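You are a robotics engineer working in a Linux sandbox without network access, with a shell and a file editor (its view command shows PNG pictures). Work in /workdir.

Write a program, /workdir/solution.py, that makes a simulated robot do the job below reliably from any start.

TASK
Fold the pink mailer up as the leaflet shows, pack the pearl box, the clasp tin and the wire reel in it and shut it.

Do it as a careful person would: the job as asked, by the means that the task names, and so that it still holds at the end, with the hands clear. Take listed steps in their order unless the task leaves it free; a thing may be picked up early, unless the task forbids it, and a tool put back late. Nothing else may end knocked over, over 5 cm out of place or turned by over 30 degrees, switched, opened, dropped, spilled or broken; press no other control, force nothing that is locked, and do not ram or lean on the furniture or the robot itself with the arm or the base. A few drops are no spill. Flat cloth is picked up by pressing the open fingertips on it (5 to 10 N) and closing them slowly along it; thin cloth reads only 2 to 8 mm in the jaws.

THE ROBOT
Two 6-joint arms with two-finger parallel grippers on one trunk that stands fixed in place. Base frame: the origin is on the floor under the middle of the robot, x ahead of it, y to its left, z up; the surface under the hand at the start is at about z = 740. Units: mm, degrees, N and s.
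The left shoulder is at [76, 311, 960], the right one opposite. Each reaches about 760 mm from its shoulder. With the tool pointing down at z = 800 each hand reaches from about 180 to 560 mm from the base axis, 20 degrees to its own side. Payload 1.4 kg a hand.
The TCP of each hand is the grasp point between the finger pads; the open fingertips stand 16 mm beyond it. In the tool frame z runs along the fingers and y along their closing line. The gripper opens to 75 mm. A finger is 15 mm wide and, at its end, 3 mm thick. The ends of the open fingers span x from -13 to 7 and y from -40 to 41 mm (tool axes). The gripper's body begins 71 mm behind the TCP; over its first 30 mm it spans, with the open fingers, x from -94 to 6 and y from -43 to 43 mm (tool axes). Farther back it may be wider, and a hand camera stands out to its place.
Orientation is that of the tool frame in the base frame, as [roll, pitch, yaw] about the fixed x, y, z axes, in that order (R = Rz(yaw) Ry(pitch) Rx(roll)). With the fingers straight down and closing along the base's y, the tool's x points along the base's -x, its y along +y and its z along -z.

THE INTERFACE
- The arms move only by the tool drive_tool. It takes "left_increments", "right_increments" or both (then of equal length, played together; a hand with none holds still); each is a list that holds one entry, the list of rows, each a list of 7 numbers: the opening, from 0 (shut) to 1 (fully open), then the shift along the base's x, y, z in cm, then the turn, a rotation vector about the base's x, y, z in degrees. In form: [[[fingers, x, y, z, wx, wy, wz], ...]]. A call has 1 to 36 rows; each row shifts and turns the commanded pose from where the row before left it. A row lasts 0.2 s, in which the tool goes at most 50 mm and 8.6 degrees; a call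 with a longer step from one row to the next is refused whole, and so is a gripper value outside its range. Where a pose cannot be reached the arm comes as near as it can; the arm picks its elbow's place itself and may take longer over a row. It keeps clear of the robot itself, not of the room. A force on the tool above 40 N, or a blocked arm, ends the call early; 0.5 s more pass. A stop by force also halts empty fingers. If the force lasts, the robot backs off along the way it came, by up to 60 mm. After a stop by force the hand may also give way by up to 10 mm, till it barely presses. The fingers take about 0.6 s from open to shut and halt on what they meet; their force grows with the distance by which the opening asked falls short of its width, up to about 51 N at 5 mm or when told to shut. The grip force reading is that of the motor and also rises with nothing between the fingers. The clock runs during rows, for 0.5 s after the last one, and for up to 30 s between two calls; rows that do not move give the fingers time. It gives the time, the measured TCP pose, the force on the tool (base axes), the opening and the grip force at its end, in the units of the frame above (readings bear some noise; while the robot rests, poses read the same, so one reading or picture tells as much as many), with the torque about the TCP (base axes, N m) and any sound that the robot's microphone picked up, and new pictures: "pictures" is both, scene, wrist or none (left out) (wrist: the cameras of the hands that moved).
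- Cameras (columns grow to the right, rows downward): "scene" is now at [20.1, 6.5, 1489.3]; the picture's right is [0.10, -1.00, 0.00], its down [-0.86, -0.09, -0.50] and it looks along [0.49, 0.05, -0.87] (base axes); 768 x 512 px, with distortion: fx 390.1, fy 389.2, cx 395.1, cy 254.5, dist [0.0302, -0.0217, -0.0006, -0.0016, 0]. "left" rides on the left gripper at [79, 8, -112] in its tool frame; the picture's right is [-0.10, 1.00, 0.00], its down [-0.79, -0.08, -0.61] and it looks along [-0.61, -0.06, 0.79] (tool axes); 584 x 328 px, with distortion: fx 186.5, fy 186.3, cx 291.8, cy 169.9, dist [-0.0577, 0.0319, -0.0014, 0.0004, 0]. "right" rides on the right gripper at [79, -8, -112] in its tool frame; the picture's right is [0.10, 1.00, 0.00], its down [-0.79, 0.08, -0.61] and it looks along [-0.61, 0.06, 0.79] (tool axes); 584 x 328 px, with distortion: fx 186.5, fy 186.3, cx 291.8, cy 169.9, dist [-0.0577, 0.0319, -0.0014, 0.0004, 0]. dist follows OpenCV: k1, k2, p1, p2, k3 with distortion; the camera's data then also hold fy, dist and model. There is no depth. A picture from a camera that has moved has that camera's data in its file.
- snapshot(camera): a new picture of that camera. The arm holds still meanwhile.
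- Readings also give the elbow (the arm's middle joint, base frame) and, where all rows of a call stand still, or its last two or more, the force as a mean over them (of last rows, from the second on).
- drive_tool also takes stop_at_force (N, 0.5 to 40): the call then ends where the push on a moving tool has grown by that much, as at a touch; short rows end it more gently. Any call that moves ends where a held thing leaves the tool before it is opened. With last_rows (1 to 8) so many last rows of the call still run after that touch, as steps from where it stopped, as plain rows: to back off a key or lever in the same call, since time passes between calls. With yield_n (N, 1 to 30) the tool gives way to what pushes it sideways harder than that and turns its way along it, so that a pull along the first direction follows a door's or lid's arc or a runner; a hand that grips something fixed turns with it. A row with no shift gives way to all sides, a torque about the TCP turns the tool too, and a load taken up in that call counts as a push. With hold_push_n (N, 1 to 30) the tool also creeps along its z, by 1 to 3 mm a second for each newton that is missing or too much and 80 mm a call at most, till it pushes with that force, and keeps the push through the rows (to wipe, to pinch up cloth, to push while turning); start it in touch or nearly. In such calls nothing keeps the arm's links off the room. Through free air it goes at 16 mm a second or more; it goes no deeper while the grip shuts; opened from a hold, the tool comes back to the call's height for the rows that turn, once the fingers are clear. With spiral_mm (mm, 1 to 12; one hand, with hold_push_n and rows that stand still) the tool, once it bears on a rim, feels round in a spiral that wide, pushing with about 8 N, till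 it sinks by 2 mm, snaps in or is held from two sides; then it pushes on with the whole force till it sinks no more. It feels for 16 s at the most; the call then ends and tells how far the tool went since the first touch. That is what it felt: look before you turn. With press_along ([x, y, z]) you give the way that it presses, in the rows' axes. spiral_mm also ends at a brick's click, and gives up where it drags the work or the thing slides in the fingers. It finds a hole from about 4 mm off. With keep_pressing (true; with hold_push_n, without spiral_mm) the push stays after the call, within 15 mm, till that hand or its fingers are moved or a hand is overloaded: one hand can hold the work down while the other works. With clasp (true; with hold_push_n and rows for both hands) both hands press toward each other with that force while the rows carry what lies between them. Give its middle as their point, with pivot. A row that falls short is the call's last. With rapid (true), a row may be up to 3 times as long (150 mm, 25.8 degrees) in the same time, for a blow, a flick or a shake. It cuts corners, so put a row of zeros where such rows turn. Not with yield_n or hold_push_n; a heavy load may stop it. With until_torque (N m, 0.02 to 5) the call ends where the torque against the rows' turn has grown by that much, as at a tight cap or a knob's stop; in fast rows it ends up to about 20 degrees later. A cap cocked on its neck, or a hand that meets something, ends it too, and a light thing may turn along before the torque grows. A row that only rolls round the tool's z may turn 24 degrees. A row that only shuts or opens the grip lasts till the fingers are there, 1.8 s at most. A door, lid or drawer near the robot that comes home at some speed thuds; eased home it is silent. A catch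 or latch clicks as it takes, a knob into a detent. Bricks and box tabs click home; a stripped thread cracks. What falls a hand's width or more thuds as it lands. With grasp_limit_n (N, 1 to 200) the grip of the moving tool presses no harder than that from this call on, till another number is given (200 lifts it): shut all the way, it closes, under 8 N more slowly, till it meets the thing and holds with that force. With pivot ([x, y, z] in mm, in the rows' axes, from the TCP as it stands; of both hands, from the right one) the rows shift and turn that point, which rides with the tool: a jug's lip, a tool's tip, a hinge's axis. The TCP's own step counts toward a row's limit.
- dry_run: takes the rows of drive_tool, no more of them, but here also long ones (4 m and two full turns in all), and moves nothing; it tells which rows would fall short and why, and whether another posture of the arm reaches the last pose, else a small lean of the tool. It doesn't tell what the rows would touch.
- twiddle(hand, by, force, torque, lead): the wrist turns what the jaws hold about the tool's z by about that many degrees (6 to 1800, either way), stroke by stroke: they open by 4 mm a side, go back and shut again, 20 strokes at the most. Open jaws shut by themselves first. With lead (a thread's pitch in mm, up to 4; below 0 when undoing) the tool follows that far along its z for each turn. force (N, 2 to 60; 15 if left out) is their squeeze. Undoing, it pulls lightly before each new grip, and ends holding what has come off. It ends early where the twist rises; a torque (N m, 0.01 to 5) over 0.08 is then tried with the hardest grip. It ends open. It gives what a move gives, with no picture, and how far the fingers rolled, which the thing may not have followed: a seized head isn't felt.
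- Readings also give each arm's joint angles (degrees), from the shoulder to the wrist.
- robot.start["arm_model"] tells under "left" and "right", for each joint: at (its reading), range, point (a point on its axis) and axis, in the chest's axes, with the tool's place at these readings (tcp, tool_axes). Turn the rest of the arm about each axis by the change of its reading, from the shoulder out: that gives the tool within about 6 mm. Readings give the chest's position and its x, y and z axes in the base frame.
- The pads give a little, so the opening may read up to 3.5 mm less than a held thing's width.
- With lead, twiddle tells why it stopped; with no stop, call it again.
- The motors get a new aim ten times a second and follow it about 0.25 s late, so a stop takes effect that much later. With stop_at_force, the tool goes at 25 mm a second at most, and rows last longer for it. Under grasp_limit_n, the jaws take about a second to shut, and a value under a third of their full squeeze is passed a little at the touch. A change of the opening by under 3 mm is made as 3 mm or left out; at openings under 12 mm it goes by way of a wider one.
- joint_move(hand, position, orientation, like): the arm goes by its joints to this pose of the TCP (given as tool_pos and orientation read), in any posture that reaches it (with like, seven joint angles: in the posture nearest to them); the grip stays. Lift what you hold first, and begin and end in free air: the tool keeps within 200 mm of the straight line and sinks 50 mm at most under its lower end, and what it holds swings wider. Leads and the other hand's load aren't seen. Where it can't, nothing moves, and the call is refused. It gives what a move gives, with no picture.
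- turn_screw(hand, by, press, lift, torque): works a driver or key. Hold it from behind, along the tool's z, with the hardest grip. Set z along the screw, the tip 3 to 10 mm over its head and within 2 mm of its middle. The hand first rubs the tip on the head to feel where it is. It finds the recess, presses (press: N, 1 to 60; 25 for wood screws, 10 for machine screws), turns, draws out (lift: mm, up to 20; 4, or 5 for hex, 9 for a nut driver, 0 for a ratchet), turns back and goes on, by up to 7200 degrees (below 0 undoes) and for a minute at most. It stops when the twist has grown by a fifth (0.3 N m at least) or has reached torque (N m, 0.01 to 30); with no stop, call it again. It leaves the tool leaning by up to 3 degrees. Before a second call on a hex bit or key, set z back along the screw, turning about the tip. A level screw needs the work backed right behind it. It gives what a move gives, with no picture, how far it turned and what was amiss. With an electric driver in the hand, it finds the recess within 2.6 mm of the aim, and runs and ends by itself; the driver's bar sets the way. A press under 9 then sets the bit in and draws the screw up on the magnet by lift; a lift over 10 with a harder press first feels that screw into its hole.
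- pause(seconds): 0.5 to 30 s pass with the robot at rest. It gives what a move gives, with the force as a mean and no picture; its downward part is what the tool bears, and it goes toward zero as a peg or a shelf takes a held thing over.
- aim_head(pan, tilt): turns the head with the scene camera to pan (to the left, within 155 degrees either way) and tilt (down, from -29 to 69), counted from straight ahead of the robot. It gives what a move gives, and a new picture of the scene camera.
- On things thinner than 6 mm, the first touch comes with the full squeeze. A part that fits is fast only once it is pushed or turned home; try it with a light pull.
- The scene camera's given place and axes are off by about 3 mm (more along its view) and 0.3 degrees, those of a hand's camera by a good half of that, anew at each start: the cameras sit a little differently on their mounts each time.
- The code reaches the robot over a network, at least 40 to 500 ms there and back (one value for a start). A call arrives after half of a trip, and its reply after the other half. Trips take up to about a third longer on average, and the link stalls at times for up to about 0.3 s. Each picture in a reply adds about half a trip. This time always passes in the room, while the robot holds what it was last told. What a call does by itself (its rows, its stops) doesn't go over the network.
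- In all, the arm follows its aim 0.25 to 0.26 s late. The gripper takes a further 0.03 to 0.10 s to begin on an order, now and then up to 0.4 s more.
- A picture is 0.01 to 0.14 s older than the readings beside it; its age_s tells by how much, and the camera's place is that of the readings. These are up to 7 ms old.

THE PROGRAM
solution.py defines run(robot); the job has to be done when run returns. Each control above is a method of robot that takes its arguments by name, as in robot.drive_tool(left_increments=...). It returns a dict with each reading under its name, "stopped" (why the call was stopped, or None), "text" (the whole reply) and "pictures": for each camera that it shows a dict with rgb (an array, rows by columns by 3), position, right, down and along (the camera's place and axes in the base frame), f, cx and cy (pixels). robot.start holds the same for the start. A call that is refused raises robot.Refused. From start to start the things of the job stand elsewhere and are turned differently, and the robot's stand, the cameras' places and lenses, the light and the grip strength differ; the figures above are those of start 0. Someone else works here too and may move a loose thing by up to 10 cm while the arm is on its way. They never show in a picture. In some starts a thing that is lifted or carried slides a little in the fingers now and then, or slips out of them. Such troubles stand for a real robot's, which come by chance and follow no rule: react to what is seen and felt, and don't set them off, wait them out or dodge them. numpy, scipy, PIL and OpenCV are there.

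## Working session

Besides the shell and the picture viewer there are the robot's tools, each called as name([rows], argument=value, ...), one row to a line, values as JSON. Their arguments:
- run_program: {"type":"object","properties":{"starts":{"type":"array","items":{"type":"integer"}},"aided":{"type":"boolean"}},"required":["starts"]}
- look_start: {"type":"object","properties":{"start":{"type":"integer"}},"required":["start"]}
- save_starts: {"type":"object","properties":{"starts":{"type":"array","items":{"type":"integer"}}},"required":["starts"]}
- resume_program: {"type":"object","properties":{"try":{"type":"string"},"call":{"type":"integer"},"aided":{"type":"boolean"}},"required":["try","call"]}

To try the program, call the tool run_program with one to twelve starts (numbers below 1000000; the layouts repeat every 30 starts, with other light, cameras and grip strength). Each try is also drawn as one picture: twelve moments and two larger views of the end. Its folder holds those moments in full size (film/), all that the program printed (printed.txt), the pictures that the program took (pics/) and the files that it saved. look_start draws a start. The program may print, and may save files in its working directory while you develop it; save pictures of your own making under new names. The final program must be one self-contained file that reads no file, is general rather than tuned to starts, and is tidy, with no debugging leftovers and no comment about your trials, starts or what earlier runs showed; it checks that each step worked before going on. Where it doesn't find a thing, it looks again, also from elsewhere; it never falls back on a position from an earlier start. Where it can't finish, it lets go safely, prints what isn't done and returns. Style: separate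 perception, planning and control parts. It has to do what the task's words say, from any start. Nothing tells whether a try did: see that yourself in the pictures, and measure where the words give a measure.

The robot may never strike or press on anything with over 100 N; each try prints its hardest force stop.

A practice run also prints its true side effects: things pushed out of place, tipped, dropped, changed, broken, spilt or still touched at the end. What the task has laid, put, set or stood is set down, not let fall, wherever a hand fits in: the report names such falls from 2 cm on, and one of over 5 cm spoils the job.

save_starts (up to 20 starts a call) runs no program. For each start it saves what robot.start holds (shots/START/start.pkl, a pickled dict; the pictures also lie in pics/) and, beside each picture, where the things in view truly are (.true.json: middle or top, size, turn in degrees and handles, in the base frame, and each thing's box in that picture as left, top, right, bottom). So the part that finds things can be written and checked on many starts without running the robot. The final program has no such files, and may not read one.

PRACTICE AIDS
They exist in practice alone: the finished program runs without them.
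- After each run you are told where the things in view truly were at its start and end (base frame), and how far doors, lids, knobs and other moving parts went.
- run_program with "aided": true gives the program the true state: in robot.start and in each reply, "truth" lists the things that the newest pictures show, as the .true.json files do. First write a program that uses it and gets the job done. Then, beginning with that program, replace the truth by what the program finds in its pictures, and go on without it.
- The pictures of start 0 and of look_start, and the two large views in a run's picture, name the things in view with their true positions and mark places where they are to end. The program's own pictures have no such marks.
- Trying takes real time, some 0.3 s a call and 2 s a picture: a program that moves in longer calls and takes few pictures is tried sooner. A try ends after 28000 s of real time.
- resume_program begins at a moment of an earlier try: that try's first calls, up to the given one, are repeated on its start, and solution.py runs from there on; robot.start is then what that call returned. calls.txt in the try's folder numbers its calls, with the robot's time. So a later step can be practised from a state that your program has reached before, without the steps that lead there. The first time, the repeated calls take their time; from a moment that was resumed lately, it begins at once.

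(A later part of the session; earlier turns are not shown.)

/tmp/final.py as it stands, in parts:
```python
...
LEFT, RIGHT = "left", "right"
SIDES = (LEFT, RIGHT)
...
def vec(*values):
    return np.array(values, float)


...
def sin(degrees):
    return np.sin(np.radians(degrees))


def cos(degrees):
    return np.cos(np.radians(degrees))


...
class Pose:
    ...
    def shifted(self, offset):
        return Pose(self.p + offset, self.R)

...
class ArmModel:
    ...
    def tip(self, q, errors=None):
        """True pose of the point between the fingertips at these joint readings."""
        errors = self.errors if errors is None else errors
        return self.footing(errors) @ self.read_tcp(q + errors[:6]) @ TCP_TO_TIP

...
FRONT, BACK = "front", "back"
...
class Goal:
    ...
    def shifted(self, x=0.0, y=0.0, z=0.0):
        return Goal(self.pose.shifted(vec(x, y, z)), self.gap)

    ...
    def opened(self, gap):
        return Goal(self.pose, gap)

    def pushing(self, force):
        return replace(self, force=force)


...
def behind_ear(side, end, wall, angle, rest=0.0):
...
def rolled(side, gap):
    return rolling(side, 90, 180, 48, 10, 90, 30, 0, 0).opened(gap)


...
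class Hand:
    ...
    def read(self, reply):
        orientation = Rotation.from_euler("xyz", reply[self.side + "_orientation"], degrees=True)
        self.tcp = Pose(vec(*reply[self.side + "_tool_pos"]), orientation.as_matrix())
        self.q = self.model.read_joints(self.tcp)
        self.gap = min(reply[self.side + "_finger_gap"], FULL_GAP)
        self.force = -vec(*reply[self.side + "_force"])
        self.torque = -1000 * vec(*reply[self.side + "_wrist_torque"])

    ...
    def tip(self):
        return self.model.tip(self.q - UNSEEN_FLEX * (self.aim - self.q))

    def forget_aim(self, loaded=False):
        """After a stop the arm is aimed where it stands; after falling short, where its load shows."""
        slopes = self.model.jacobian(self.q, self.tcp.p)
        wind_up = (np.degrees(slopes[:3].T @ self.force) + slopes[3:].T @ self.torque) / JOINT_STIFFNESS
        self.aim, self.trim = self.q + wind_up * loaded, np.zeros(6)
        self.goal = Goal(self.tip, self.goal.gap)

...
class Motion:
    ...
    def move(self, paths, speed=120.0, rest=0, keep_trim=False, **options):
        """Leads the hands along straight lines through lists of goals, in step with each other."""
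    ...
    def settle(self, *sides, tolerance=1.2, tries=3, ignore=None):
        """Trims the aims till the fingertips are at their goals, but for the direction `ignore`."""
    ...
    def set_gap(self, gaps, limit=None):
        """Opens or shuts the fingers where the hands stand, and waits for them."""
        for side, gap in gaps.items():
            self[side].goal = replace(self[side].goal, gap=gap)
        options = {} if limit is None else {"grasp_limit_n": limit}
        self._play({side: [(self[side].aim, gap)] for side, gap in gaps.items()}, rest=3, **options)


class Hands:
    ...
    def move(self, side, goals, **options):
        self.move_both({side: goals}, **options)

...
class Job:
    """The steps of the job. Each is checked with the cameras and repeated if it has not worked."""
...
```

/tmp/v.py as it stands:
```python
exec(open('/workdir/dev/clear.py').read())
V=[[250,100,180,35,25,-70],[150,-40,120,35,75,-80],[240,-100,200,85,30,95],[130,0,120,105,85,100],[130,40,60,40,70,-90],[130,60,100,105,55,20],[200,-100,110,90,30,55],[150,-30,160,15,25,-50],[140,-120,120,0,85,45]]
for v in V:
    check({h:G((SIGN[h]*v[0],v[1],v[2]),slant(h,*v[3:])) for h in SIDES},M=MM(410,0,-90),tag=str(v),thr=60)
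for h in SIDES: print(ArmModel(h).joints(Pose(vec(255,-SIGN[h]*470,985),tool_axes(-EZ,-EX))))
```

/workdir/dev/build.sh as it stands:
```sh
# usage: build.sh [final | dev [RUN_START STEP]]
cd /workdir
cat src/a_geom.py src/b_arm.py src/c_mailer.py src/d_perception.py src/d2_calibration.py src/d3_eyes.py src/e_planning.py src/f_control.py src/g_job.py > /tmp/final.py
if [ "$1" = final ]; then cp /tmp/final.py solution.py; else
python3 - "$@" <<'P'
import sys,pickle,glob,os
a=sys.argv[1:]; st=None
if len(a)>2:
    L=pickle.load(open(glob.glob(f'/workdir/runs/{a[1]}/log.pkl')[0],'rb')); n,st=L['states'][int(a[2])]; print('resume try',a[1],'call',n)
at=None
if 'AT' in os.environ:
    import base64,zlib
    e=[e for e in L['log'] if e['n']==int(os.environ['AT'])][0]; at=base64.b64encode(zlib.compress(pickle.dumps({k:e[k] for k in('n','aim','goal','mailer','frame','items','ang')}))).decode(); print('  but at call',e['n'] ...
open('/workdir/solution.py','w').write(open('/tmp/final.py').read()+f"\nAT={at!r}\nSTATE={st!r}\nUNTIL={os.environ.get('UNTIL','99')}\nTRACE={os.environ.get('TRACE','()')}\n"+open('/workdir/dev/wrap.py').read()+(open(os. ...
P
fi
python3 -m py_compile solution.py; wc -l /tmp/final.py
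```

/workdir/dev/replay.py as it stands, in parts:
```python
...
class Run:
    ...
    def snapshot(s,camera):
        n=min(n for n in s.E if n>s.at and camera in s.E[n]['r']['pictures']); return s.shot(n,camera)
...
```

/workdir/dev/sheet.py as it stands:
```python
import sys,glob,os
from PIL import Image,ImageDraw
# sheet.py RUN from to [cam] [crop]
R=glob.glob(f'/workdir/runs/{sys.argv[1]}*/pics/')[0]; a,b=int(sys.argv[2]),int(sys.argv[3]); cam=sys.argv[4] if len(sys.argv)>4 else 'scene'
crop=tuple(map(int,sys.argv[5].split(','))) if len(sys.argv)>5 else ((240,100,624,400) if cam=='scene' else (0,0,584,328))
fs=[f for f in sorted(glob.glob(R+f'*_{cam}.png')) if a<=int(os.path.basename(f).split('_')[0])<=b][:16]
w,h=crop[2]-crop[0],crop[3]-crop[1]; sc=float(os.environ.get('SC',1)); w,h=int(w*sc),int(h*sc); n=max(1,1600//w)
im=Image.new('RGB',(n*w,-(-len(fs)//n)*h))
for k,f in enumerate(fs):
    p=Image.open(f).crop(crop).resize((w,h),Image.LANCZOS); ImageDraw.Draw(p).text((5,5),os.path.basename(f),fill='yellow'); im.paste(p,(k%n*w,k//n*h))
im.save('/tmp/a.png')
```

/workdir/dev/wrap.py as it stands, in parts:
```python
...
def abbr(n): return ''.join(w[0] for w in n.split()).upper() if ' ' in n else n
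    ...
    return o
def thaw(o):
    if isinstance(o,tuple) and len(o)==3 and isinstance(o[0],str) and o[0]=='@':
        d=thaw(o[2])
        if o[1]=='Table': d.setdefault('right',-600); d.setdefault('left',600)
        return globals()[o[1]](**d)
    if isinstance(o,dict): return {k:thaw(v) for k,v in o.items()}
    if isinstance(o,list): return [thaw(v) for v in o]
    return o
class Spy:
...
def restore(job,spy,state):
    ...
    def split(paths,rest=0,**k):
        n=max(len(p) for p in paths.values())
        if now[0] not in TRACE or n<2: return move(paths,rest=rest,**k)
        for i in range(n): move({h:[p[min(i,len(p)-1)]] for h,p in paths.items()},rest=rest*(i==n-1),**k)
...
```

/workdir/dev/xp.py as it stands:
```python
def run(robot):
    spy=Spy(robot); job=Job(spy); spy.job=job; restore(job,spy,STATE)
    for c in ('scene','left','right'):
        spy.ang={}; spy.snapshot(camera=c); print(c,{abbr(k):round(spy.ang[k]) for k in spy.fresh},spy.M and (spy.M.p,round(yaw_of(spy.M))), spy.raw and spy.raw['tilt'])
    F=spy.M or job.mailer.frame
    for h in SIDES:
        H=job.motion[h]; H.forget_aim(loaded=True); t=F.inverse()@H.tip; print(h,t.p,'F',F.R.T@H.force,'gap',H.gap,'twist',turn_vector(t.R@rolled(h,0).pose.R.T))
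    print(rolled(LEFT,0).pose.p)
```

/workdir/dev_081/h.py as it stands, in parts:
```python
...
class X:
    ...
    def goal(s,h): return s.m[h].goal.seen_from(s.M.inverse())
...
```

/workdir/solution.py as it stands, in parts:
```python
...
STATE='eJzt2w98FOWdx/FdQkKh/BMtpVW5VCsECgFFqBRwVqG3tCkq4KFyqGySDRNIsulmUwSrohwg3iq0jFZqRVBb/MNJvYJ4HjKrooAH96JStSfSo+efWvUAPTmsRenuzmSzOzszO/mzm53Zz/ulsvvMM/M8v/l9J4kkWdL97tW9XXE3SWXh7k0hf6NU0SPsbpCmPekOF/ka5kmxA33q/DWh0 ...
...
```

resume_program(try="155_start99", call=430, aided=true)

```text
start 99: the program ran to its end; ended at 1144 s after 100 calls; force stops 0; side effects: mailer is still touched; picture: runs/159_start99/film.png
truly, at the start (base frame, mm): pink mailer middle [456.0, -15.0, 741.0], turned 61.0 degrees; pearl box middle [421.0, 261.0, 748.0], turned 63.0 degrees; pink mailer inside top [452.0, -13.0, 743.0], turned 61.0 degrees; clasp tin middle [632.0, 221.0, 748.0], turned 170.0 degrees; wire reel middle [372.0, -323.0, 748.0], turned -161.0 degrees; pink mailer left back ear middle [321.0, -77.0, 741.0], turned to 0.0 degrees (shut 90.0, open 0.0); pink mailer left outer wall middle [392.0, -128.0, 741.0], turned to -0.0 degrees (shut 90.0, open 0.0); pink mailer left wall top middle [375.0, -158.0, 741.0], turned to 0.0 degrees (shut 90.0, open 0.0); pink mailer left inner wall middle [358.0, -188.0, 741.0], turned to 0.0 degrees (shut 90.0, open 0.0); pink mailer left lid wing middle [249.0, -25.0, 741.0], turned to 0.0 degrees (shut 90.0, open 0.0); pink mailer back wall middle [379.0, 29.0, 741.0], turned to -0.0 degrees (shut 90.0, open 0.0); pink mailer left front ear middle [472.0, -162.0, 741.0], turned to -0.0 degrees (shut 90.0, open 0.0); pink mailer lid middle [303.0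, 71.0, 741.0], turned to -0.0 degrees (shut 90.0, open 0.0); pink mailer front wall middle [532.0, -58.0, 741.0], turned to 0.0 degrees (shut 90.0, open 0.0); pink mailer tuck flap middle [231.0, 111.0, 741.0], turned to -0.0 degrees (shut 90.0, open 0.0); pink mailer right back ear middle [439.0, 132.0, 741.0], turned to 0.0 degrees (shut 90.0, open 0.0)
truly, at the end (base frame, mm): pink mailer middle [437.0, 1.0, 741.0], turned -92.0 degrees; pearl box middle [421.0, 443.0, 748.0], turned 22.0 degrees; pink mailer inside top [441.0, 1.0, 743.0], turned -92.0 degrees; clasp tin middle [546.0, 439.0, 748.0], turned -165.0 degrees; pink mailer right front ear middle [400.0, -91.0, 773.0], turned to 92.8 degrees (shut 90.0, open 0.0); pink mailer right back ear middle [466.0, -95.0, 772.0], turned to 89.9 degrees (shut 90.0, open 0.0); pink mailer right outer wall middle [432.0, -129.0, 742.0], turned to 0.0 degrees (shut 90.0, open 0.0); pink mailer front wall middle [379.0, 4.0, 773.0], turned to 85.7 degrees (shut 90.0, open 0.0); pink mailer back wall middle [494.0, -1.0, 773.0], turned to 89.1 degrees (shut 90.0, open 0.0); pink mailer right wall top middle [431.0, -163.0, 742.0], turned to 0.3 degrees (shut 90.0, open 0.0); pink mailer right inner wall middle [430.0, -196.0, 751.0], turned to 17.0 degrees (shut 90.0, open 0.0); pink mailer right lid wing middle [511.0, -111.0, 856.0], turned to -11.2 degrees (shut 90.0, open 0.0); pink mailer lid middle [511.0, -2.0, 857.0], turned to -16.1 degrees (shut 90.0, open 0.0); pink mailer left back ear middle [473.0, 94.0, 772.0], turned to 91.4 degrees (shut 90.0, open 0.0); pink mailer left front ear middle [406.0, 105.0, 773.0], turned to 72.1 degrees (shut 90.0, open 0.0); pink mailer left lid wing middle [515.0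, 109.0, 857.0], turned to 0.2 degrees (shut 90.0, open 0.0)
truly, parts that move: pink mailer left back ear turns from 90 (shut) to 0 (open) degrees: 0 at the start, -53.4 to 156.7 on the way, 91.4 at the end; pink mailer left outer wall turns from 90 (shut) to 0 (open) degrees: -0 at the start, -0.1 to 0.2 on the way, 0 at the end; pink mailer left wall top turns from 90 (shut) to 0 (open) degrees: 0 at the start, -0.2 to 0.6 on the way, 0.2 at the end; pink mailer left inner wall turns from 90 (shut) to 0 (open) degrees: 0 at the start, -0.3 to 41.9 on the way, 18.5 at the end; pink mailer left lid wing turns from 90 (shut) to 0 (open) degrees: 0 at the start, 0 to 0.3 on the way, 0.2 at the end; pink mailer back wall turns from 90 (shut) to 0 (open) degrees: -0 at the start, -0.1 to 153.6 on the way, 89.1 at the end; pink mailer left front ear turns from 90 (shut) to 0 (open) degrees: -0 at the start, -21.5 to 166.7 on the way, 72.1 at the end; pink mailer lid turns from 90 (shut) to 0 (open) degrees: -0 at the start, -36 to 3.8 on the way, -16.1 at the end
{'FW': 76, 'BW': 78, 'lid': -16, 'LFE': 72, 'LBE': 92, 'LIW': 19, 'RFE': 93, 'RBE': 90, 'RIW': 17, 'RLW': -11}
held {'FW': 76.0, 'BW': 78.6, 'LFE': 72.0, 'RFE': 92.9, 'LBE': 91.6, 'RBE': 90.1} [434.   2.] -90
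front at 88 e[0. 1. 0.] {'FW': 92.4, 'BW': 78.6, 'LFE': 72.0, 'RFE': 92.9, 'LBE': 91.5, 'RBE': 90.1} [434.   2.] -90
   after {'FW': 85.7, 'BW': 78.6, 'LFE': 72.0, 'RFE': 92.9, 'LBE': 91.5, 'RBE': 90.1} [434.   2.] -90
front at 91 e[-1. -1. -2.] {'FW': 92.4, 'BW': 78.6, 'LFE': 72.0, 'RFE': 92.9, 'LBE': 91.5, 'RBE': 90.1} [434.   2.] -91
   after {'FW': 85.7, 'BW': 78.6, 'LFE': 72.0, 'RFE': 92.9, 'LBE': 91.5, 'RBE': 90.0} [435.   2.] -91
front at 94 e[-0. -3. -2.] {'FW': 92.4, 'BW': 78.6, 'LFE': 72.0, 'RFE': 92.9, 'LBE': 91.5, 'RBE': 90.0} [435.   2.] -91
   after {'FW': 85.7, 'BW': 78.6, 'LFE': 72.0, 'RFE': 92.9, 'LBE': 91.5, 'RBE': 90.0} [435.   2.] -91
front at 98 e[-0. -0. -2.] {'FW': 92.4, 'BW': 78.5, 'LFE': 72.0, 'RFE': 92.9, 'LBE': 91.5, 'RBE': 90.0} [438.   1.] -93
   after {'FW': 85.7, 'BW': 78.5, 'LFE': 72.0, 'RFE': 92.9, 'LBE': 91.5, 'RBE': 90.0} [438.   1.] -93
back at 86 e[ 0. -2.  1.] {'FW': 85.7, 'BW': 92.4, 'LFE': 72.1, 'RFE': 92.8, 'LBE': 91.5, 'RBE': 90.0} [438.   1.] -93
   after {'FW': 85.7, 'BW': 89.1, 'LFE': 72.1, 'RFE': 92.8, 'LBE': 91.5, 'RBE': 90.0} [438.   1.] -93
back at 90 e[-0.  1. -0.] {'FW': 85.7, 'BW': 92.4, 'LFE': 72.1, 'RFE': 92.8, 'LBE': 91.5, 'RBE': 90.0} [438.   1.] -93
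   after {'FW': 85.7, 'BW': 89.1, 'LFE': 72.1, 'RFE': 92.8, 'LBE': 91.5, 'RBE': 90.0} [438.   1.] -93
back at 94 e[-0.  3.  4.] {'FW': 85.7, 'BW': 92.4, 'LFE': 72.1, 'RFE': 92.8, 'LBE': 91.5, 'RBE': 90.0} [437.   1.] -92
   after {'FW': 85.7, 'BW': 89.1, 'LFE': 72.1, 'RFE': 92.8, 'LBE': 91.5, 'RBE': 90.0} [437.   1.] -92
later {'FW': 85.7, 'BW': 89.1, 'LFE': 72.1, 'RFE': 92.8, 'LBE': 91.4, 'RBE': 89.9} [437.   1.] -92
```

```bash
cd /workdir && SC=2 python3 dev/sheet.py 155_start99 380 472 scene 290,200,490,340; EXP=dev/xp.py sh dev/build.sh dev 156_start99 7
```

```text
resume try 156_start99 call 433
2397 /tmp/final.py
```

View /tmp/a.png

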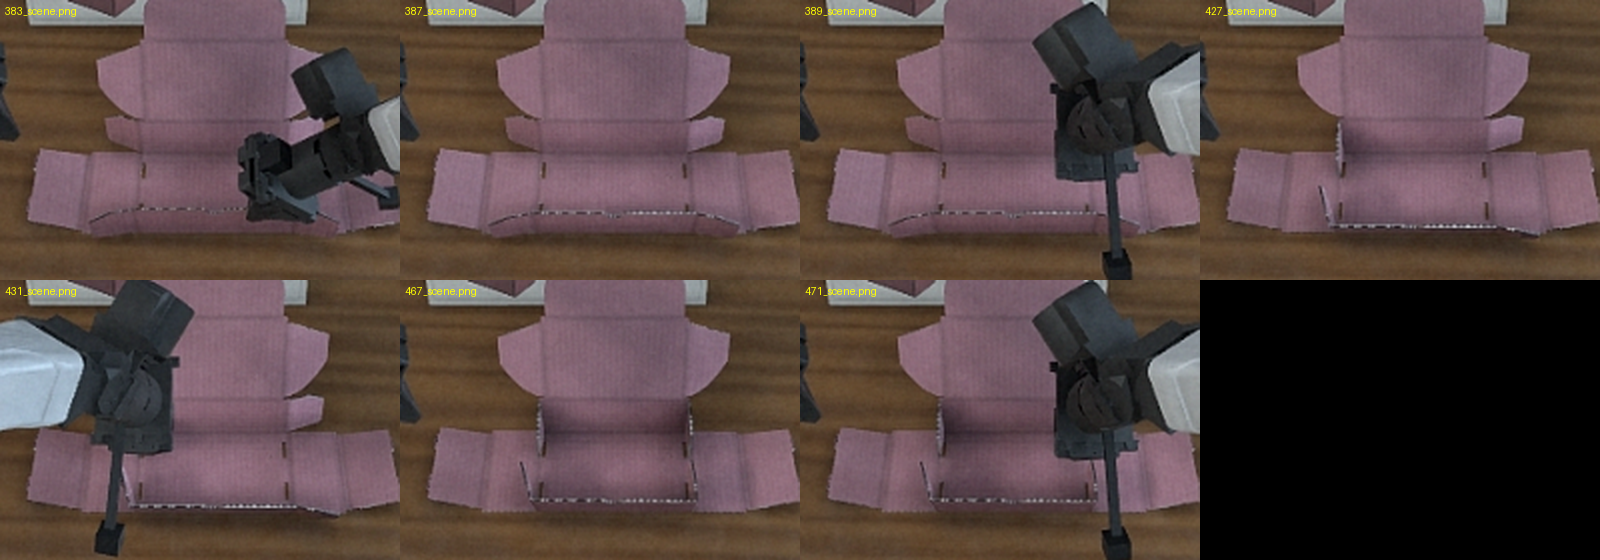

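resume_program(try="155_start99", call=554, aided=true)

```text
start 99: the program ran to its end; ended at 1230 s after 3 calls; force stops 0; side effects: mailer is still touched; mailer left side is still touched; mailer left inner is still touched; picture: runs/160_start99/film.png
truly, at the start (base frame, mm): pink mailer middle [456.0, -15.0, 741.0], turned 61.0 degrees; pearl box middle [421.0, 261.0, 748.0], turned 63.0 degrees; pink mailer inside top [452.0, -13.0, 743.0], turned 61.0 degrees; clasp tin middle [632.0, 221.0, 748.0], turned 170.0 degrees; wire reel middle [372.0, -323.0, 748.0], turned -161.0 degrees; pink mailer left back ear middle [321.0, -77.0, 741.0], turned to 0.0 degrees (shut 90.0, open 0.0); pink mailer left outer wall middle [392.0, -128.0, 741.0], turned to -0.0 degrees (shut 90.0, open 0.0); pink mailer left wall top middle [375.0, -158.0, 741.0], turned to 0.0 degrees (shut 90.0, open 0.0); pink mailer left inner wall middle [358.0, -188.0, 741.0], turned to 0.0 degrees (shut 90.0, open 0.0); pink mailer left lid wing middle [249.0, -25.0, 741.0], turned to 0.0 degrees (shut 90.0, open 0.0); pink mailer back wall middle [379.0, 29.0, 741.0], turned to -0.0 degrees (shut 90.0, open 0.0); pink mailer left front ear middle [472.0, -162.0, 741.0], turned to -0.0 degrees (shut 90.0, open 0.0); pink mailer lid middle [303.0, 71.0, 741.0], turned to -0.0 degrees (shut 90.0, open 0.0); pink mailer front wall middle [532.0, -58.0, 741.0], turned to 0.0 degrees (shut 90.0, open 0.0); pink mailer tuck flap middle [231.0, 111.0, 741.0], turned to -0.0 degrees (shut 90.0, open 0.0); pink mailer right back ear middle [439.0, 132.0, 741.0], turned to 0.0 degrees (shut 90.0, open 0.0)
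truly, at the end (base frame, mm): pink mailer middle [436.0, 7.0, 741.0], turned -89.0 degrees; pearl box middle [421.0, 443.0, 748.0], turned 22.0 degrees; pink mailer inside top [440.0, 8.0, 743.0], turned -89.0 degrees; clasp tin middle [546.0, 439.0, 748.0], turned -165.0 degrees; pink mailer left inner wall middle [435.0, 99.0, 777.0], turned to 119.8 degrees (shut 90.0, open 0.0); pink mailer left outer wall middle [435.0, 106.0, 773.0], turned to 90.4 degrees (shut 90.0, open 0.0); pink mailer left front ear middle [401.0, 102.0, 773.0], turned to 89.9 degrees (shut 90.0, open 0.0); pink mailer left wall top middle [435.0, 102.0, 806.0], turned to 59.8 degrees (shut 90.0, open 0.0); pink mailer right front ear middle [403.0, -87.0, 773.0], turned to 92.6 degrees (shut 90.0, open 0.0); pink mailer left back ear middle [468.0, 103.0, 773.0], turned to 89.9 degrees (shut 90.0, open 0.0); pink mailer right back ear middle [471.0, -87.0, 773.0], turned to 89.8 degrees (shut 90.0, open 0.0); pink mailer right outer wall middle [438.0, -123.0, 742.0], turned to 0.0 degrees (shut 90.0, open 0.0); pink mailer front wall middle [377.0, 7.0, 773.0], turned to 85.7 degrees (shut 90.0, open 0.0); pink mailer back wall middle [495.0, 8.0, 773.0], turned to 86.0 degrees (shut 90.0, open 0.0); pink mailer right wall top middle [438.0, -157.0, 742.0], turned to 0.3 degrees (shut 90.0, open 0.0); pink mailer left lid wing middle [514.0, 119.0, 856.0], turned to 0.1 degrees (shut 90.0, open 0.0)
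truly, parts that move: pink mailer left back ear turns from 90 (shut) to 0 (open) degrees: 0 at the start, 0 to 89.9 on the way, 89.9 at the end; pink mailer left outer wall turns from 90 (shut) to 0 (open) degrees: -0 at the start, -0 to 90.4 on the way, 90.4 at the end; pink mailer left wall top turns from 90 (shut) to 0 (open) degrees: 0 at the start, 0 to 63.5 on the way, 59.8 at the end; pink mailer left inner wall turns from 90 (shut) to 0 (open) degrees: 0 at the start, 0 to 122.1 on the way, 119.8 at the end; pink mailer left lid wing turns from 90 (shut) to 0 (open) degrees: 0 at the start, 0 to 0.2 on the way, 0.1 at the end; pink mailer back wall turns from 90 (shut) to 0 (open) degrees: -0 at the start, -0 to 87 on the way, 86 at the end; pink mailer left front ear turns from 90 (shut) to 0 (open) degrees: -0 at the start, -0 to 90 on the way, 89.9 at the end; pink mailer lid turns from 90 (shut) to 0 (open) degrees: -0 at the start, -15.9 to -0 on the way, -15.9 at the end
scene {'RFE': 93, 'RBE': 90, 'RIW': 17, 'lid': -16, 'BW': 86, 'ROW': 0, 'LIW': 120, 'FW': 86, 'RWT': 0, 'LWT': 60, 'LLW': 0, 'LOW': 90, 'LFE': 90} (array([436.,   7., 740.]), -89) 0
left {'RFE': 93, 'RBE': 90, 'RIW': 17, 'lid': -16, 'BW': 86, 'ROW': 0, 'LIW': 120, 'FW': 86, 'RWT': 0, 'LWT': 60, 'LLW': 0, 'LOW': 90, 'LFE': 90} (array([436.,   7., 740.]), -89) 0
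right {'RFE': 93, 'LBE': 90, 'RBE': 90, 'lid': -16, 'BW': 86, 'ROW': 0, 'LIW': 120, 'FW': 86, 'RWT': 0, 'LWT': 60, 'LLW': 0, 'LOW': 90, 'LFE': 90} (array([436.,   7., 740.]), -89) 0
left [-94.  -8.  23.] F [  1.   7. -18.] gap 8.6 twist [2. 1. 1.]
right [ 58. -14.   6.] F [ -1.   2. -15.] gap 0.0 twist [-3.  6.  3.]
[-95.  -8.  17.]
```

resume_program(try="156_start99", call=547, aided=true)

```text
start 99: the program ran to its end; ended at 1218 s after 3 calls; force stops 1, the hardest at 40 N; side effects: mailer is still touched; mailer left side is still touched; mailer left inner is still touched; picture: runs/161_start99/film.png
truly, at the start (base frame, mm): pink mailer middle [456.0, -15.0, 741.0], turned 61.0 degrees; pearl box middle [421.0, 261.0, 748.0], turned 63.0 degrees; pink mailer inside top [452.0, -13.0, 743.0], turned 61.0 degrees; clasp tin middle [632.0, 221.0, 748.0], turned 170.0 degrees; wire reel middle [372.0, -323.0, 748.0], turned -161.0 degrees; pink mailer left back ear middle [321.0, -77.0, 741.0], turned to 0.0 degrees (shut 90.0, open 0.0); pink mailer left outer wall middle [392.0, -128.0, 741.0], turned to -0.0 degrees (shut 90.0, open 0.0); pink mailer left wall top middle [375.0, -158.0, 741.0], turned to 0.0 degrees (shut 90.0, open 0.0); pink mailer left inner wall middle [358.0, -188.0, 741.0], turned to 0.0 degrees (shut 90.0, open 0.0); pink mailer left lid wing middle [249.0, -25.0, 741.0], turned to 0.0 degrees (shut 90.0, open 0.0); pink mailer back wall middle [379.0, 29.0, 741.0], turned to -0.0 degrees (shut 90.0, open 0.0); pink mailer left front ear middle [472.0, -162.0, 741.0], turned to -0.0 degrees (shut 90.0, open 0.0); pink mailer lid middle [303.0, 71.0, 741.0], turned to -0.0 degrees (shut 90.0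, open 0.0); pink mailer front wall middle [532.0, -58.0, 741.0], turned to 0.0 degrees (shut 90.0, open 0.0); pink mailer tuck flap middle [231.0, 111.0, 741.0], turned to -0.0 degrees (shut 90.0, open 0.0); pink mailer right back ear middle [439.0, 132.0, 741.0], turned to 0.0 degrees (shut 90.0, open 0.0)
truly, at the end (base frame, mm): pink mailer middle [445.0, 2.0, 741.0], turned -91.0 degrees; pink mailer inside top [449.0, 2.0, 743.0], turned -91.0 degrees; clasp tin middle [544.0, 439.0, 748.0], turned -165.0 degrees; pink mailer left inner wall middle [446.0, 94.0, 776.0], turned to 110.7 degrees (shut 90.0, open 0.0); pink mailer left outer wall middle [446.0, 101.0, 773.0], turned to 90.0 degrees (shut 90.0, open 0.0); pink mailer left front ear middle [413.0, 98.0, 773.0], turned to 89.6 degrees (shut 90.0, open 0.0); pink mailer left wall top middle [446.0, 97.0, 806.0], turned to 69.3 degrees (shut 90.0, open 0.0); pink mailer right front ear middle [410.0, -95.0, 773.0], turned to 84.0 degrees (shut 90.0, open 0.0); pink mailer left back ear middle [480.0, 97.0, 774.0], turned to 89.6 degrees (shut 90.0, open 0.0); pink mailer right back ear middle [478.0, -93.0, 774.0], turned to 88.8 degrees (shut 90.0, open 0.0); pink mailer right outer wall middle [444.0, -128.0, 742.0], turned to 0.1 degrees (shut 90.0, open 0.0); pink mailer front wall middle [387.0, 3.0, 773.0], turned to 86.5 degrees (shut 90.0, open 0.0); pink mailer back wall middle [504.0, 2.0, 773.0], turned to 85.5 degrees (shut 90.0, open 0.0); pink mailer right wall top middle [443.0, -162.0, 742.0], turned to -0.2 degrees (shut 90.0, open 0.0); pink mailer left lid wing middle [528.0, 112.0, 856.0], turned to 0.2 degrees (shut 90.0, open 0.0); pink mailer right inner wall middle [443.0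, -195.0, 751.0], turned to 18.5 degrees (shut 90.0, open 0.0)
truly, parts that move: pink mailer left back ear turns from 90 (shut) to 0 (open) degrees: 0 at the start, -63.3 to 156.3 on the way, 89.6 at the end; pink mailer left outer wall turns from 90 (shut) to 0 (open) degrees: -0 at the start, -0.1 to 90.4 on the way, 90 at the end; pink mailer left wall top turns from 90 (shut) to 0 (open) degrees: 0 at the start, -0.3 to 98 on the way, 69.3 at the end; pink mailer left inner wall turns from 90 (shut) to 0 (open) degrees: 0 at the start, 0 to 111.2 on the way, 110.7 at the end; pink mailer left lid wing turns from 90 (shut) to 0 (open) degrees: 0 at the start, 0 to 0.3 on the way, 0.2 at the end; pink mailer back wall turns from 90 (shut) to 0 (open) degrees: -0 at the start, -0.1 to 156.5 on the way, 85.5 at the end; pink mailer left front ear turns from 90 (shut) to 0 (open) degrees: -0 at the start, -27.7 to 167.2 on the way, 89.6 at the end; pink mailer lid turns from 90 (shut) to 0 (open) degrees: -0 at the start, -38.3 to 4.5 on the way, -17.3 at the end
scene {'FW': 86, 'ROW': 0, 'BW': 86, 'LFE': 90, 'LBE': 90, 'RWT': 0, 'LWT': 69, 'LOW': 90, 'RFE': 84, 'LIW': 111, 'RBE': 89} (array([445.,   2., 740.]), -91) 0
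left {'FW': 86, 'ROW': 0, 'BW': 86, 'LFE': 90, 'LBE': 90, 'RWT': 0, 'LWT': 69, 'LOW': 90, 'RFE': 84, 'LIW': 111, 'RBE': 89} (array([445.,   2., 740.]), -91) 0
right {'FW': 86, 'ROW': 0, 'BW': 86, 'LFE': 90, 'LBE': 90, 'RWT': 0, 'LWT': 69, 'LOW': 90, 'RIW': 18, 'RFE': 84, 'LIW': 111, 'LLW': 0, 'RBE': 89, 'lid': -17} (array([445.,   2., 740.]), -91) 0
left [-93.  -8.  24.] F [ 1. -0. -0.] gap 9.0 twist [1. 0. 1.]
right [ 60. -12.   6.] F [ -1.   2. -16.] gap 0.0 twist [-2.  5.  4.]
[-95.  -8.  17.]
```

```bash
cd /workdir && cat > dev/xq.py <<'P'
def run(robot):
    spy=Spy(robot); job=Job(spy); spy.job=job; restore(job,spy,STATE); self=job; side=LEFT
    spy.snapshot(camera='scene'); job.hands.frame=spy.M.shifted(vec(-3,-2,0))
    for h in SIDES: a=job.motion[h]; a.goal=a.goal.opened(a.gap*(a.gap>1)); a.forget_aim(loaded=True)
    def say(t):
        spy.snapshot(camera='scene'); print(t,{abbr(k):round(spy.ang[k],1) for k in ('front wall','back wall','left wall top','left inner wall')},self.hands.tip(side).p,'gap',self.motion[side].gap,'clicks',self.motion.clicks)
    shut=rolled(side,0)
    say('start')
    for name,limit,up,steps in (('slow6',6,12,8),('gaps',200,14,0),('slow7',7,16,12)):
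        self.hands.move(side,[shut.opened(22).shifted(z=up)],speed=40,keep_trim=True,grasp_limit_n=200); self.motion.settle(side,tolerance=2); say(name+' up')
        if steps: self.hands.move(side,[shut.shifted(z=z) for z in np.linspace(up,0,steps)],speed=40,keep_trim=True,rest=5,grasp_limit_n=limit)
        else: self.hands.move(side,[shut.opened(g).shifted(z=z) for g,z in ((19,11),(16,8),(13,5),(13,2),(0,-1),(0,-3))],speed=40,keep_trim=True,rest=5,grasp_limit_n=limit)
        say(name+' shut')
        if spy.ang['left wall top']>66:
            self.motion.set_gap({side: 0}, limit=8)
            self.hands.move(side, [shut.pushing(24 * vec(0, sin(20), -cos(20)))], speed=40, keep_trim=True, rest=4); say('dragged')
            self.hands.move(side, [shut], speed=80, keep_trim=True)
        self.motion.set_gap({side: 22}, limit=200); say('open')
        if self.motion.clicks: break
P
EXP=dev/xq.py sh dev/build.sh dev 156_start99 7
```

```text
resume try 156_start99 call 433
2397 /tmp/final.py
```

resume_program(try="155_start99", call=556, aided=true)

```text
start 99: the program ran to its end; ended at 1264 s after 29 calls; force stops 0; side effects: mailer is still touched; mailer left inner is still touched; picture: runs/162_start99/film.png
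truly, at the start (base frame, mm): pink mailer middle [456.0, -15.0, 741.0], turned 61.0 degrees; pearl box middle [421.0, 261.0, 748.0], turned 63.0 degrees; pink mailer inside top [452.0, -13.0, 743.0], turned 61.0 degrees; clasp tin middle [632.0, 221.0, 748.0], turned 170.0 degrees; wire reel middle [372.0, -323.0, 748.0], turned -161.0 degrees; pink mailer left back ear middle [321.0, -77.0, 741.0], turned to 0.0 degrees (shut 90.0, open 0.0); pink mailer left outer wall middle [392.0, -128.0, 741.0], turned to -0.0 degrees (shut 90.0, open 0.0); pink mailer left wall top middle [375.0, -158.0, 741.0], turned to 0.0 degrees (shut 90.0, open 0.0); pink mailer left inner wall middle [358.0, -188.0, 741.0], turned to 0.0 degrees (shut 90.0, open 0.0); pink mailer left lid wing middle [249.0, -25.0, 741.0], turned to 0.0 degrees (shut 90.0, open 0.0); pink mailer back wall middle [379.0, 29.0, 741.0], turned to -0.0 degrees (shut 90.0, open 0.0); pink mailer left front ear middle [472.0, -162.0, 741.0], turned to -0.0 degrees (shut 90.0, open 0.0); pink mailer lid middle [303.0, 71.0, 741.0], turned to -0.0 degrees (shut 90.0, open 0.0); pink mailer front wall middle [532.0, -58.0, 741.0], turned to 0.0 degrees (shut 90.0, open 0.0); pink mailer tuck flap middle [231.0, 111.0, 741.0], turned to -0.0 degrees (shut 90.0, open 0.0); pink mailer right back ear middle [439.0, 132.0, 741.0], turned to 0.0 degrees (shut 90.0, open 0.0)
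truly, at the end (base frame, mm): pink mailer middle [436.0, 8.0, 741.0], turned -89.0 degrees; pearl box middle [421.0, 443.0, 748.0], turned 22.0 degrees; pink mailer inside top [440.0, 8.0, 743.0], turned -89.0 degrees; clasp tin middle [546.0, 439.0, 748.0], turned -165.0 degrees; pink mailer left outer wall middle [435.0, 106.0, 773.0], turned to 89.8 degrees (shut 90.0, open 0.0); pink mailer left inner wall middle [435.0, 96.0, 778.0], turned to 115.9 degrees (shut 90.0, open 0.0); pink mailer left front ear middle [402.0, 102.0, 773.0], turned to 89.5 degrees (shut 90.0, open 0.0); pink mailer left wall top middle [435.0, 103.0, 807.0], turned to 54.9 degrees (shut 90.0, open 0.0); pink mailer right front ear middle [404.0, -86.0, 773.0], turned to 92.6 degrees (shut 90.0, open 0.0); pink mailer right back ear middle [471.0, -87.0, 773.0], turned to 89.8 degrees (shut 90.0, open 0.0); pink mailer right outer wall middle [438.0, -122.0, 742.0], turned to 0.0 degrees (shut 90.0, open 0.0); pink mailer front wall middle [378.0, 7.0, 773.0], turned to 85.6 degrees (shut 90.0, open 0.0); pink mailer back wall middle [495.0, 8.0, 773.0], turned to 86.1 degrees (shut 90.0, open 0.0); pink mailer right wall top middle [438.0, -157.0, 742.0], turned to 0.3 degrees (shut 90.0, open 0.0); pink mailer left lid wing middle [515.0, 119.0, 856.0], turned to 0.1 degrees (shut 90.0, open 0.0); pink mailer right inner wall middle [439.0, -190.0, 751.0], turned to 16.9 degrees (shut 90.0, open 0.0)
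truly, parts that move: pink mailer left back ear turns from 90 (shut) to 0 (open) degrees: 0 at the start, 0 to 90 on the way, 89.5 at the end; pink mailer left outer wall turns from 90 (shut) to 0 (open) degrees: -0 at the start, -0 to 90.5 on the way, 89.8 at the end; pink mailer left wall top turns from 90 (shut) to 0 (open) degrees: 0 at the start, 0 to 60.7 on the way, 54.9 at the end; pink mailer left inner wall turns from 90 (shut) to 0 (open) degrees: 0 at the start, 0 to 122.2 on the way, 115.9 at the end; pink mailer left lid wing turns from 90 (shut) to 0 (open) degrees: 0 at the start, 0 to 0.1 on the way, 0.1 at the end; pink mailer back wall turns from 90 (shut) to 0 (open) degrees: -0 at the start, -0 to 86.1 on the way, 86.1 at the end; pink mailer left front ear turns from 90 (shut) to 0 (open) degrees: -0 at the start, -0 to 90 on the way, 89.5 at the end; pink mailer lid turns from 90 (shut) to 0 (open) degrees: -0 at the start, -0 to -0 on the way, -0 at the end
start {'FW': 85.6, 'BW': 86.0, 'LWT': 52.4, 'LIW': 109.6} [-92.  -2.  25.] gap 29.4 clicks 0
slow6 up {'FW': 85.6, 'BW': 86.0, 'LWT': 50.2, 'LIW': 112.5} [-91.  -5.  32.] gap 21.8 clicks 0
slow6 shut {'FW': 85.6, 'BW': 86.1, 'LWT': 59.4, 'LIW': 120.1} [-96.  -5.  31.] gap 8.6 clicks 0
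open {'FW': 85.6, 'BW': 86.1, 'LWT': 55.5, 'LIW': 115.8} [-96.  -7.  24.] gap 21.8 clicks 0
gaps up {'FW': 85.6, 'BW': 86.1, 'LWT': 51.9, 'LIW': 114.3} [-94.  -9.  31.] gap 21.8 clicks 0
gaps shut {'FW': 85.6, 'BW': 86.1, 'LWT': 57.3, 'LIW': 122.2} [-96.  -7.  29.] gap 8.0 clicks 0
open {'FW': 85.6, 'BW': 86.0, 'LWT': 54.2, 'LIW': 113.3} [-94.  -7.  30.] gap 22.1 clicks 0
slow7 up {'FW': 85.6, 'BW': 86.0, 'LWT': 51.1, 'LIW': 111.7} [-93.  -6.  36.] gap 22.1 clicks 0
slow7 shut {'FW': 85.6, 'BW': 86.1, 'LWT': 60.7, 'LIW': 118.9} [-96.  -6.  35.] gap 9.0 clicks 0
open {'FW': 85.6, 'BW': 86.1, 'LWT': 54.9, 'LIW': 115.9} [-96.  -6.  25.] gap 21.8 clicks 0
```

```bash
cd /workdir && grep -h -o -E "[LR][BF]E -?[0-9]+/-?[0-9]+\??" $(ls -d runs/1[3-5][0-9]_start*/verbose.txt) | python3 -c "
import sys,collections
d=collections.defaultdict(list)
for l in sys.stdin:
    k,v=l.split(); e,t=v.rstrip('?').split('/')
    if int(e)>40: d[k].append((int(e),int(t)))
for k,v in d.items(): v.sort(); print(k,len(v),v[:7],'...',v[-2:])
"
```

```text
LBE 48 [(87, 88), (88, 89), (89, 88), (89, 88), (89, 89), (89, 89), (89, 89)] ... [(94, 92), (94, 94)]
LFE 48 [(81, 72), (85, 90), (85, 92), (86, 77), (87, 91), (87, 92), (88, 90)] ... [(101, 91), (102, 91)]
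RBE 48 [(89, 88), (89, 88), (89, 88), (89, 88), (90, 87), (90, 88), (90, 89)] ... [(94, 92), (94, 92)]
RFE 48 [(76, 90), (85, 90), (85, 93), (88, 89), (88, 89), (88, 90), (89, 89)] ... [(101, 91), (103, 90)]
```

```bash
cd /workdir && grep -n -E "LFE (81/72|86/77)|RFE 76/90" -A4 runs/1[3-5][0-9]_start*/verbose.txt | cut -c1-190; grep -h "left front ear turns" -o runs/*/printed.txt | head -1
```

```text
runs/131_start5/verbose.txt:27:333 attempt [439.  -3.] -90 d[-5. -1.] -0 t0 LBE 93/91 LFE 81/72 BW 81/78 FW 67/68 lid -17/-14
runs/131_start5/verbose.txt-28-371 attempt [440.  -3.] -91 d[-6. -0.] -1 t0 RBE 90/90 RFE 95/91 BW 80/78 FW 77/77 lid -18/-14
runs/131_start5/verbose.txt-29--- 7 rolling and locking the left side wall 371 761.3
runs/131_start5/verbose.txt-30-447 attempt [441.  -2.] -90 d[-5. -0.] -0 t0 LOW 52/51 LWT 34/42 LIW 76/65 BW 88/85 FW 83/83 lid -17/-14 LLW -2/0
runs/131_start5/verbose.txt-31-521 attempt [441.  -1.] -90 d[-6. -0.] -1 t0 LOW 89/90 LWT 70/75 LIW 92/104 BW 88/86 FW 84/85 lid -17/-15 LLW -2/0
--
runs/133_start15/verbose.txt:30:367 attempt [439.  -1.] -90 d[2. 2.] -0 t0 LBE 94/91 LFE 86/77 BW 80/78 FW 71/71 lid -18/-15
runs/133_start15/verbose.txt-31-409 attempt [440.  -1.] -90 d[2. 2.] -0 t0 RBE 91/89 RFE 93/92 BW 79/77 FW 78/78 lid -19/-15
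runs/133_start15/verbose.txt-32--- 7 rolling and locking the left side wall 409 1023.8
runs/133_start15/verbose.txt-33-467 attempt [443.   1.] -90 d[3. 2.] -0 t0 LOW 90/90 LWT 89/80 LIW 92/99 BW 91/88 FW 87/88 lid -19/-15 LLW -2/0
runs/133_start15/verbose.txt-34--- 8 rolling and locking the right side wall 467 1162.1
--
runs/154_start78/verbose.txt:34:433 attempt [434.  -3.] -90 d[-3.  2.] -0 t0 RBE 93/91 RFE 76/90 BW 82/80 FW 80/79 lid -21/-18
runs/154_start78/verbose.txt-35--- 7 rolling and locking the left side wall 433 1128.6
runs/154_start78/verbose.txt-36-493 attempt [434.  -2.] -90 d[-3.  2.] 0 t0 LOW 89/90 LWT 67/81 LIW 89/99 BW 92/88 FW 87/88 lid -23/-18 LLW -4/0
runs/154_start78/verbose.txt-37--- 8 rolling and locking the right side wall 493 1256.3
runs/154_start78/verbose.txt-38-528 attempt [433.  -3.] -91 d[-3.  2.] 0 t0 ROW 89/90 RWT 74/82 RIW 96/97 BW 93/89? FW 89/89 lid -24/-18 RLW -6/-4
```

```bash
cd /workdir && sed -i "s/^def thaw(o):/def thaw(o):/" dev/wrap.py; python3 dev/v.py 131_start5 314 330 l FW,LFE | cut -c1-120; echo; python3 dev/v.py 133_start15 350 364 l FW,LFE | cut -c1-120; echo; python3 dev/v.py 154_start86 338 352 l FW,LFE | cut -c1-120; python3 - <<'P'
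exec(open('/tmp/final.py').read()); np.set_printoptions(precision=0,suppress=True)
for w in (86,77):
  for a in (152,130,110,90,70): g=behind_ear(LEFT,FRONT,w,a,90); print(w,a,g.pose.p,g.pose.R[:,2].round(2).tolist())
P
```

```text
314 turn_ears l[-188 -3 70] e[-4 -3 -6] F[0 -3 2] g0
315 turn_ears l[-182 -84 65] e[-3 -1 -4] F[1 -4 2] g0
316 turn_ears l[-180 -84 71] e[-1 -1 2] F[2 1 0] g0
317 turn_ears l[-129 -82 11] e[1 1 1] F[1 1 -1] g0
318 turn_ears l[-129 -35 20] e[0 -4 1] F[1 2 0] g0
319 turn_ears l[-82 -21 24] e[3 -5 -1] F[1 2 -1] g0
320 turn_ears l[-60 -47 9] e[0 -14 -5] F[2 2 -2] g0
321 turn_ears l[-60 -44 7] e[0 -11 -7] F[0 2 -1] g0
322 turn_ears l[-60 -43 7] e[0 -10 -6] F[1 2 -3] g0
323 turn_ears l[-58 -28 8] e[2 5 -5] F[1 1 -1] g0
324 turn_ears l[-58 -27 8] e[1 6 -5] F[-1 1 -1] g0
325 turn_ears l[-101 -7 33] e[-1 8 4] F[0 0 -2] g0
326 turn_ears l[-184 -42 75] e[1 -2 1] F[-1 -1 1] g0
327 finish l[-203 -50 194] e[0 0 4] F[1 0 1] g0
328 finish l[-203 -50 194] e[0 0 4] F[1 0 0] g0
329 finish l[-203 -50 194] e[0 0 4] F[0 -1 0] g0
330 finish l[-203 -50 194] e[0 1 4] F[0 1 0] g0

350 turn_ears l[-127 -83 11] e[2 1 0] F[0 -1 -2] g0
351 turn_ears l[-129 -84 10] e[0 0 -1] F[-1 0 0] g0
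352 turn_ears l[-130 -31 17] e[-1 -1 -1] F[1 3 -1] g0
353 turn_ears l[-82 -20 23] e[3 -5 0] F[2 3 -2] g0
354 turn_ears l[-60 -46 8] e[-1 -14 -4] F[2 0 -1] g0
355 turn_ears l[-60 -46 7] e[0 -14 -6] F[3 -1 -4] g0
356 turn_ears l[-61 -46 7] e[-2 -13 -6] F[3 0 -6] g0
357 turn_ears l[-60 -44 7] e[0 -11 -6] F[6 6 -9] g0
358 turn_ears l[-57 -22 9] e[2 11 -4] F[2 2 -2] g0
359 turn_ears l[-99 -5 31] e[1 9 4] F[-1 -5 1] g0
360 turn_ears l[-184 -39 75] e[0 0 2] F[-1 -1 0] g0
361 finish l[-200 -50 189] e[1 0 -1] F[0 0 1] g0
362 finish l[-200 -50 189] e[1 0 -1] F[0 0 0] g0
363 finish l[-200 -50 189] e[1 0 -1] F[0 1 0] g0
364 finish l[-200 -50 189] e[1 0 -1] F[-1 0 1] g0

338 turn_ears l[-180 -85 71] e[-1 0 1] F[0 -2 0] g0
339 turn_ears l[-129 -86 11] e[0 -1 1] F[2 0 -2] g0
340 turn_ears l[-131 -34 16] e[-2 -4 -1] F[0 3 0] g0
341 turn_ears l[-83 -20 23] e[2 -5 1] F[1 2 0] g0
342 turn_ears l[-61 -45 9] e[-2 -12 -3] F[1 -1 0] g0
343 turn_ears l[-60 -44 7] e[-1 -11 -6] F[1 2 -1] g0
344 turn_ears l[-59 -42 7] e[1 -9 -6] F[1 0 0] g0
345 turn_ears l[-57 -27 7] e[2 5 -6] F[0 1 -2] g0
346 turn_ears l[-57 -27 7] e[2 5 -6] F[0 1 -4] g0
347 turn_ears l[-100 -14 28] e[0 0 1] F[-1 -1 1] g0
348 turn_ears l[-185 -41 74] e[0 -2 1] F[0 -3 2] g0
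349 finish l[-202 -47 191] e[-1 -1 1] F[0 1 0] g0
350 finish l[-202 -47 191] e[-1 -1 1] F[-1 0 1] g0
351 finish l[-202 -46 191] e[-1 -1 1] F[1 -1 0] g0
352 finish l[-202 -46 191] e[-1 -1 1] F[-1 0 1] g0
86 152 [-59. -33.  13.] [0.69, 0.02, -0.72]
86 130 [-71. -21.  19.] [0.69, 0.12, -0.71]
86 110 [-85. -16.  24.] [0.68, 0.2, -0.71]
86 90 [-100.  -15.   28.] [0.65, 0.29, -0.7]
86 70 [-114.  -19.   24.] [0.62, 0.37, -0.69]
77 152 [-59. -35.  17.] [0.69, 0.02, -0.72]
77 130 [-71. -25.  24.] [0.69, 0.12, -0.71]
77 110 [-85. -20.  30.] [0.68, 0.2, -0.71]
77 90 [-100.  -20.   35.] [0.65, 0.29, -0.7]
77 70 [-114.  -23.   30.] [0.62, 0.37, -0.69]
```

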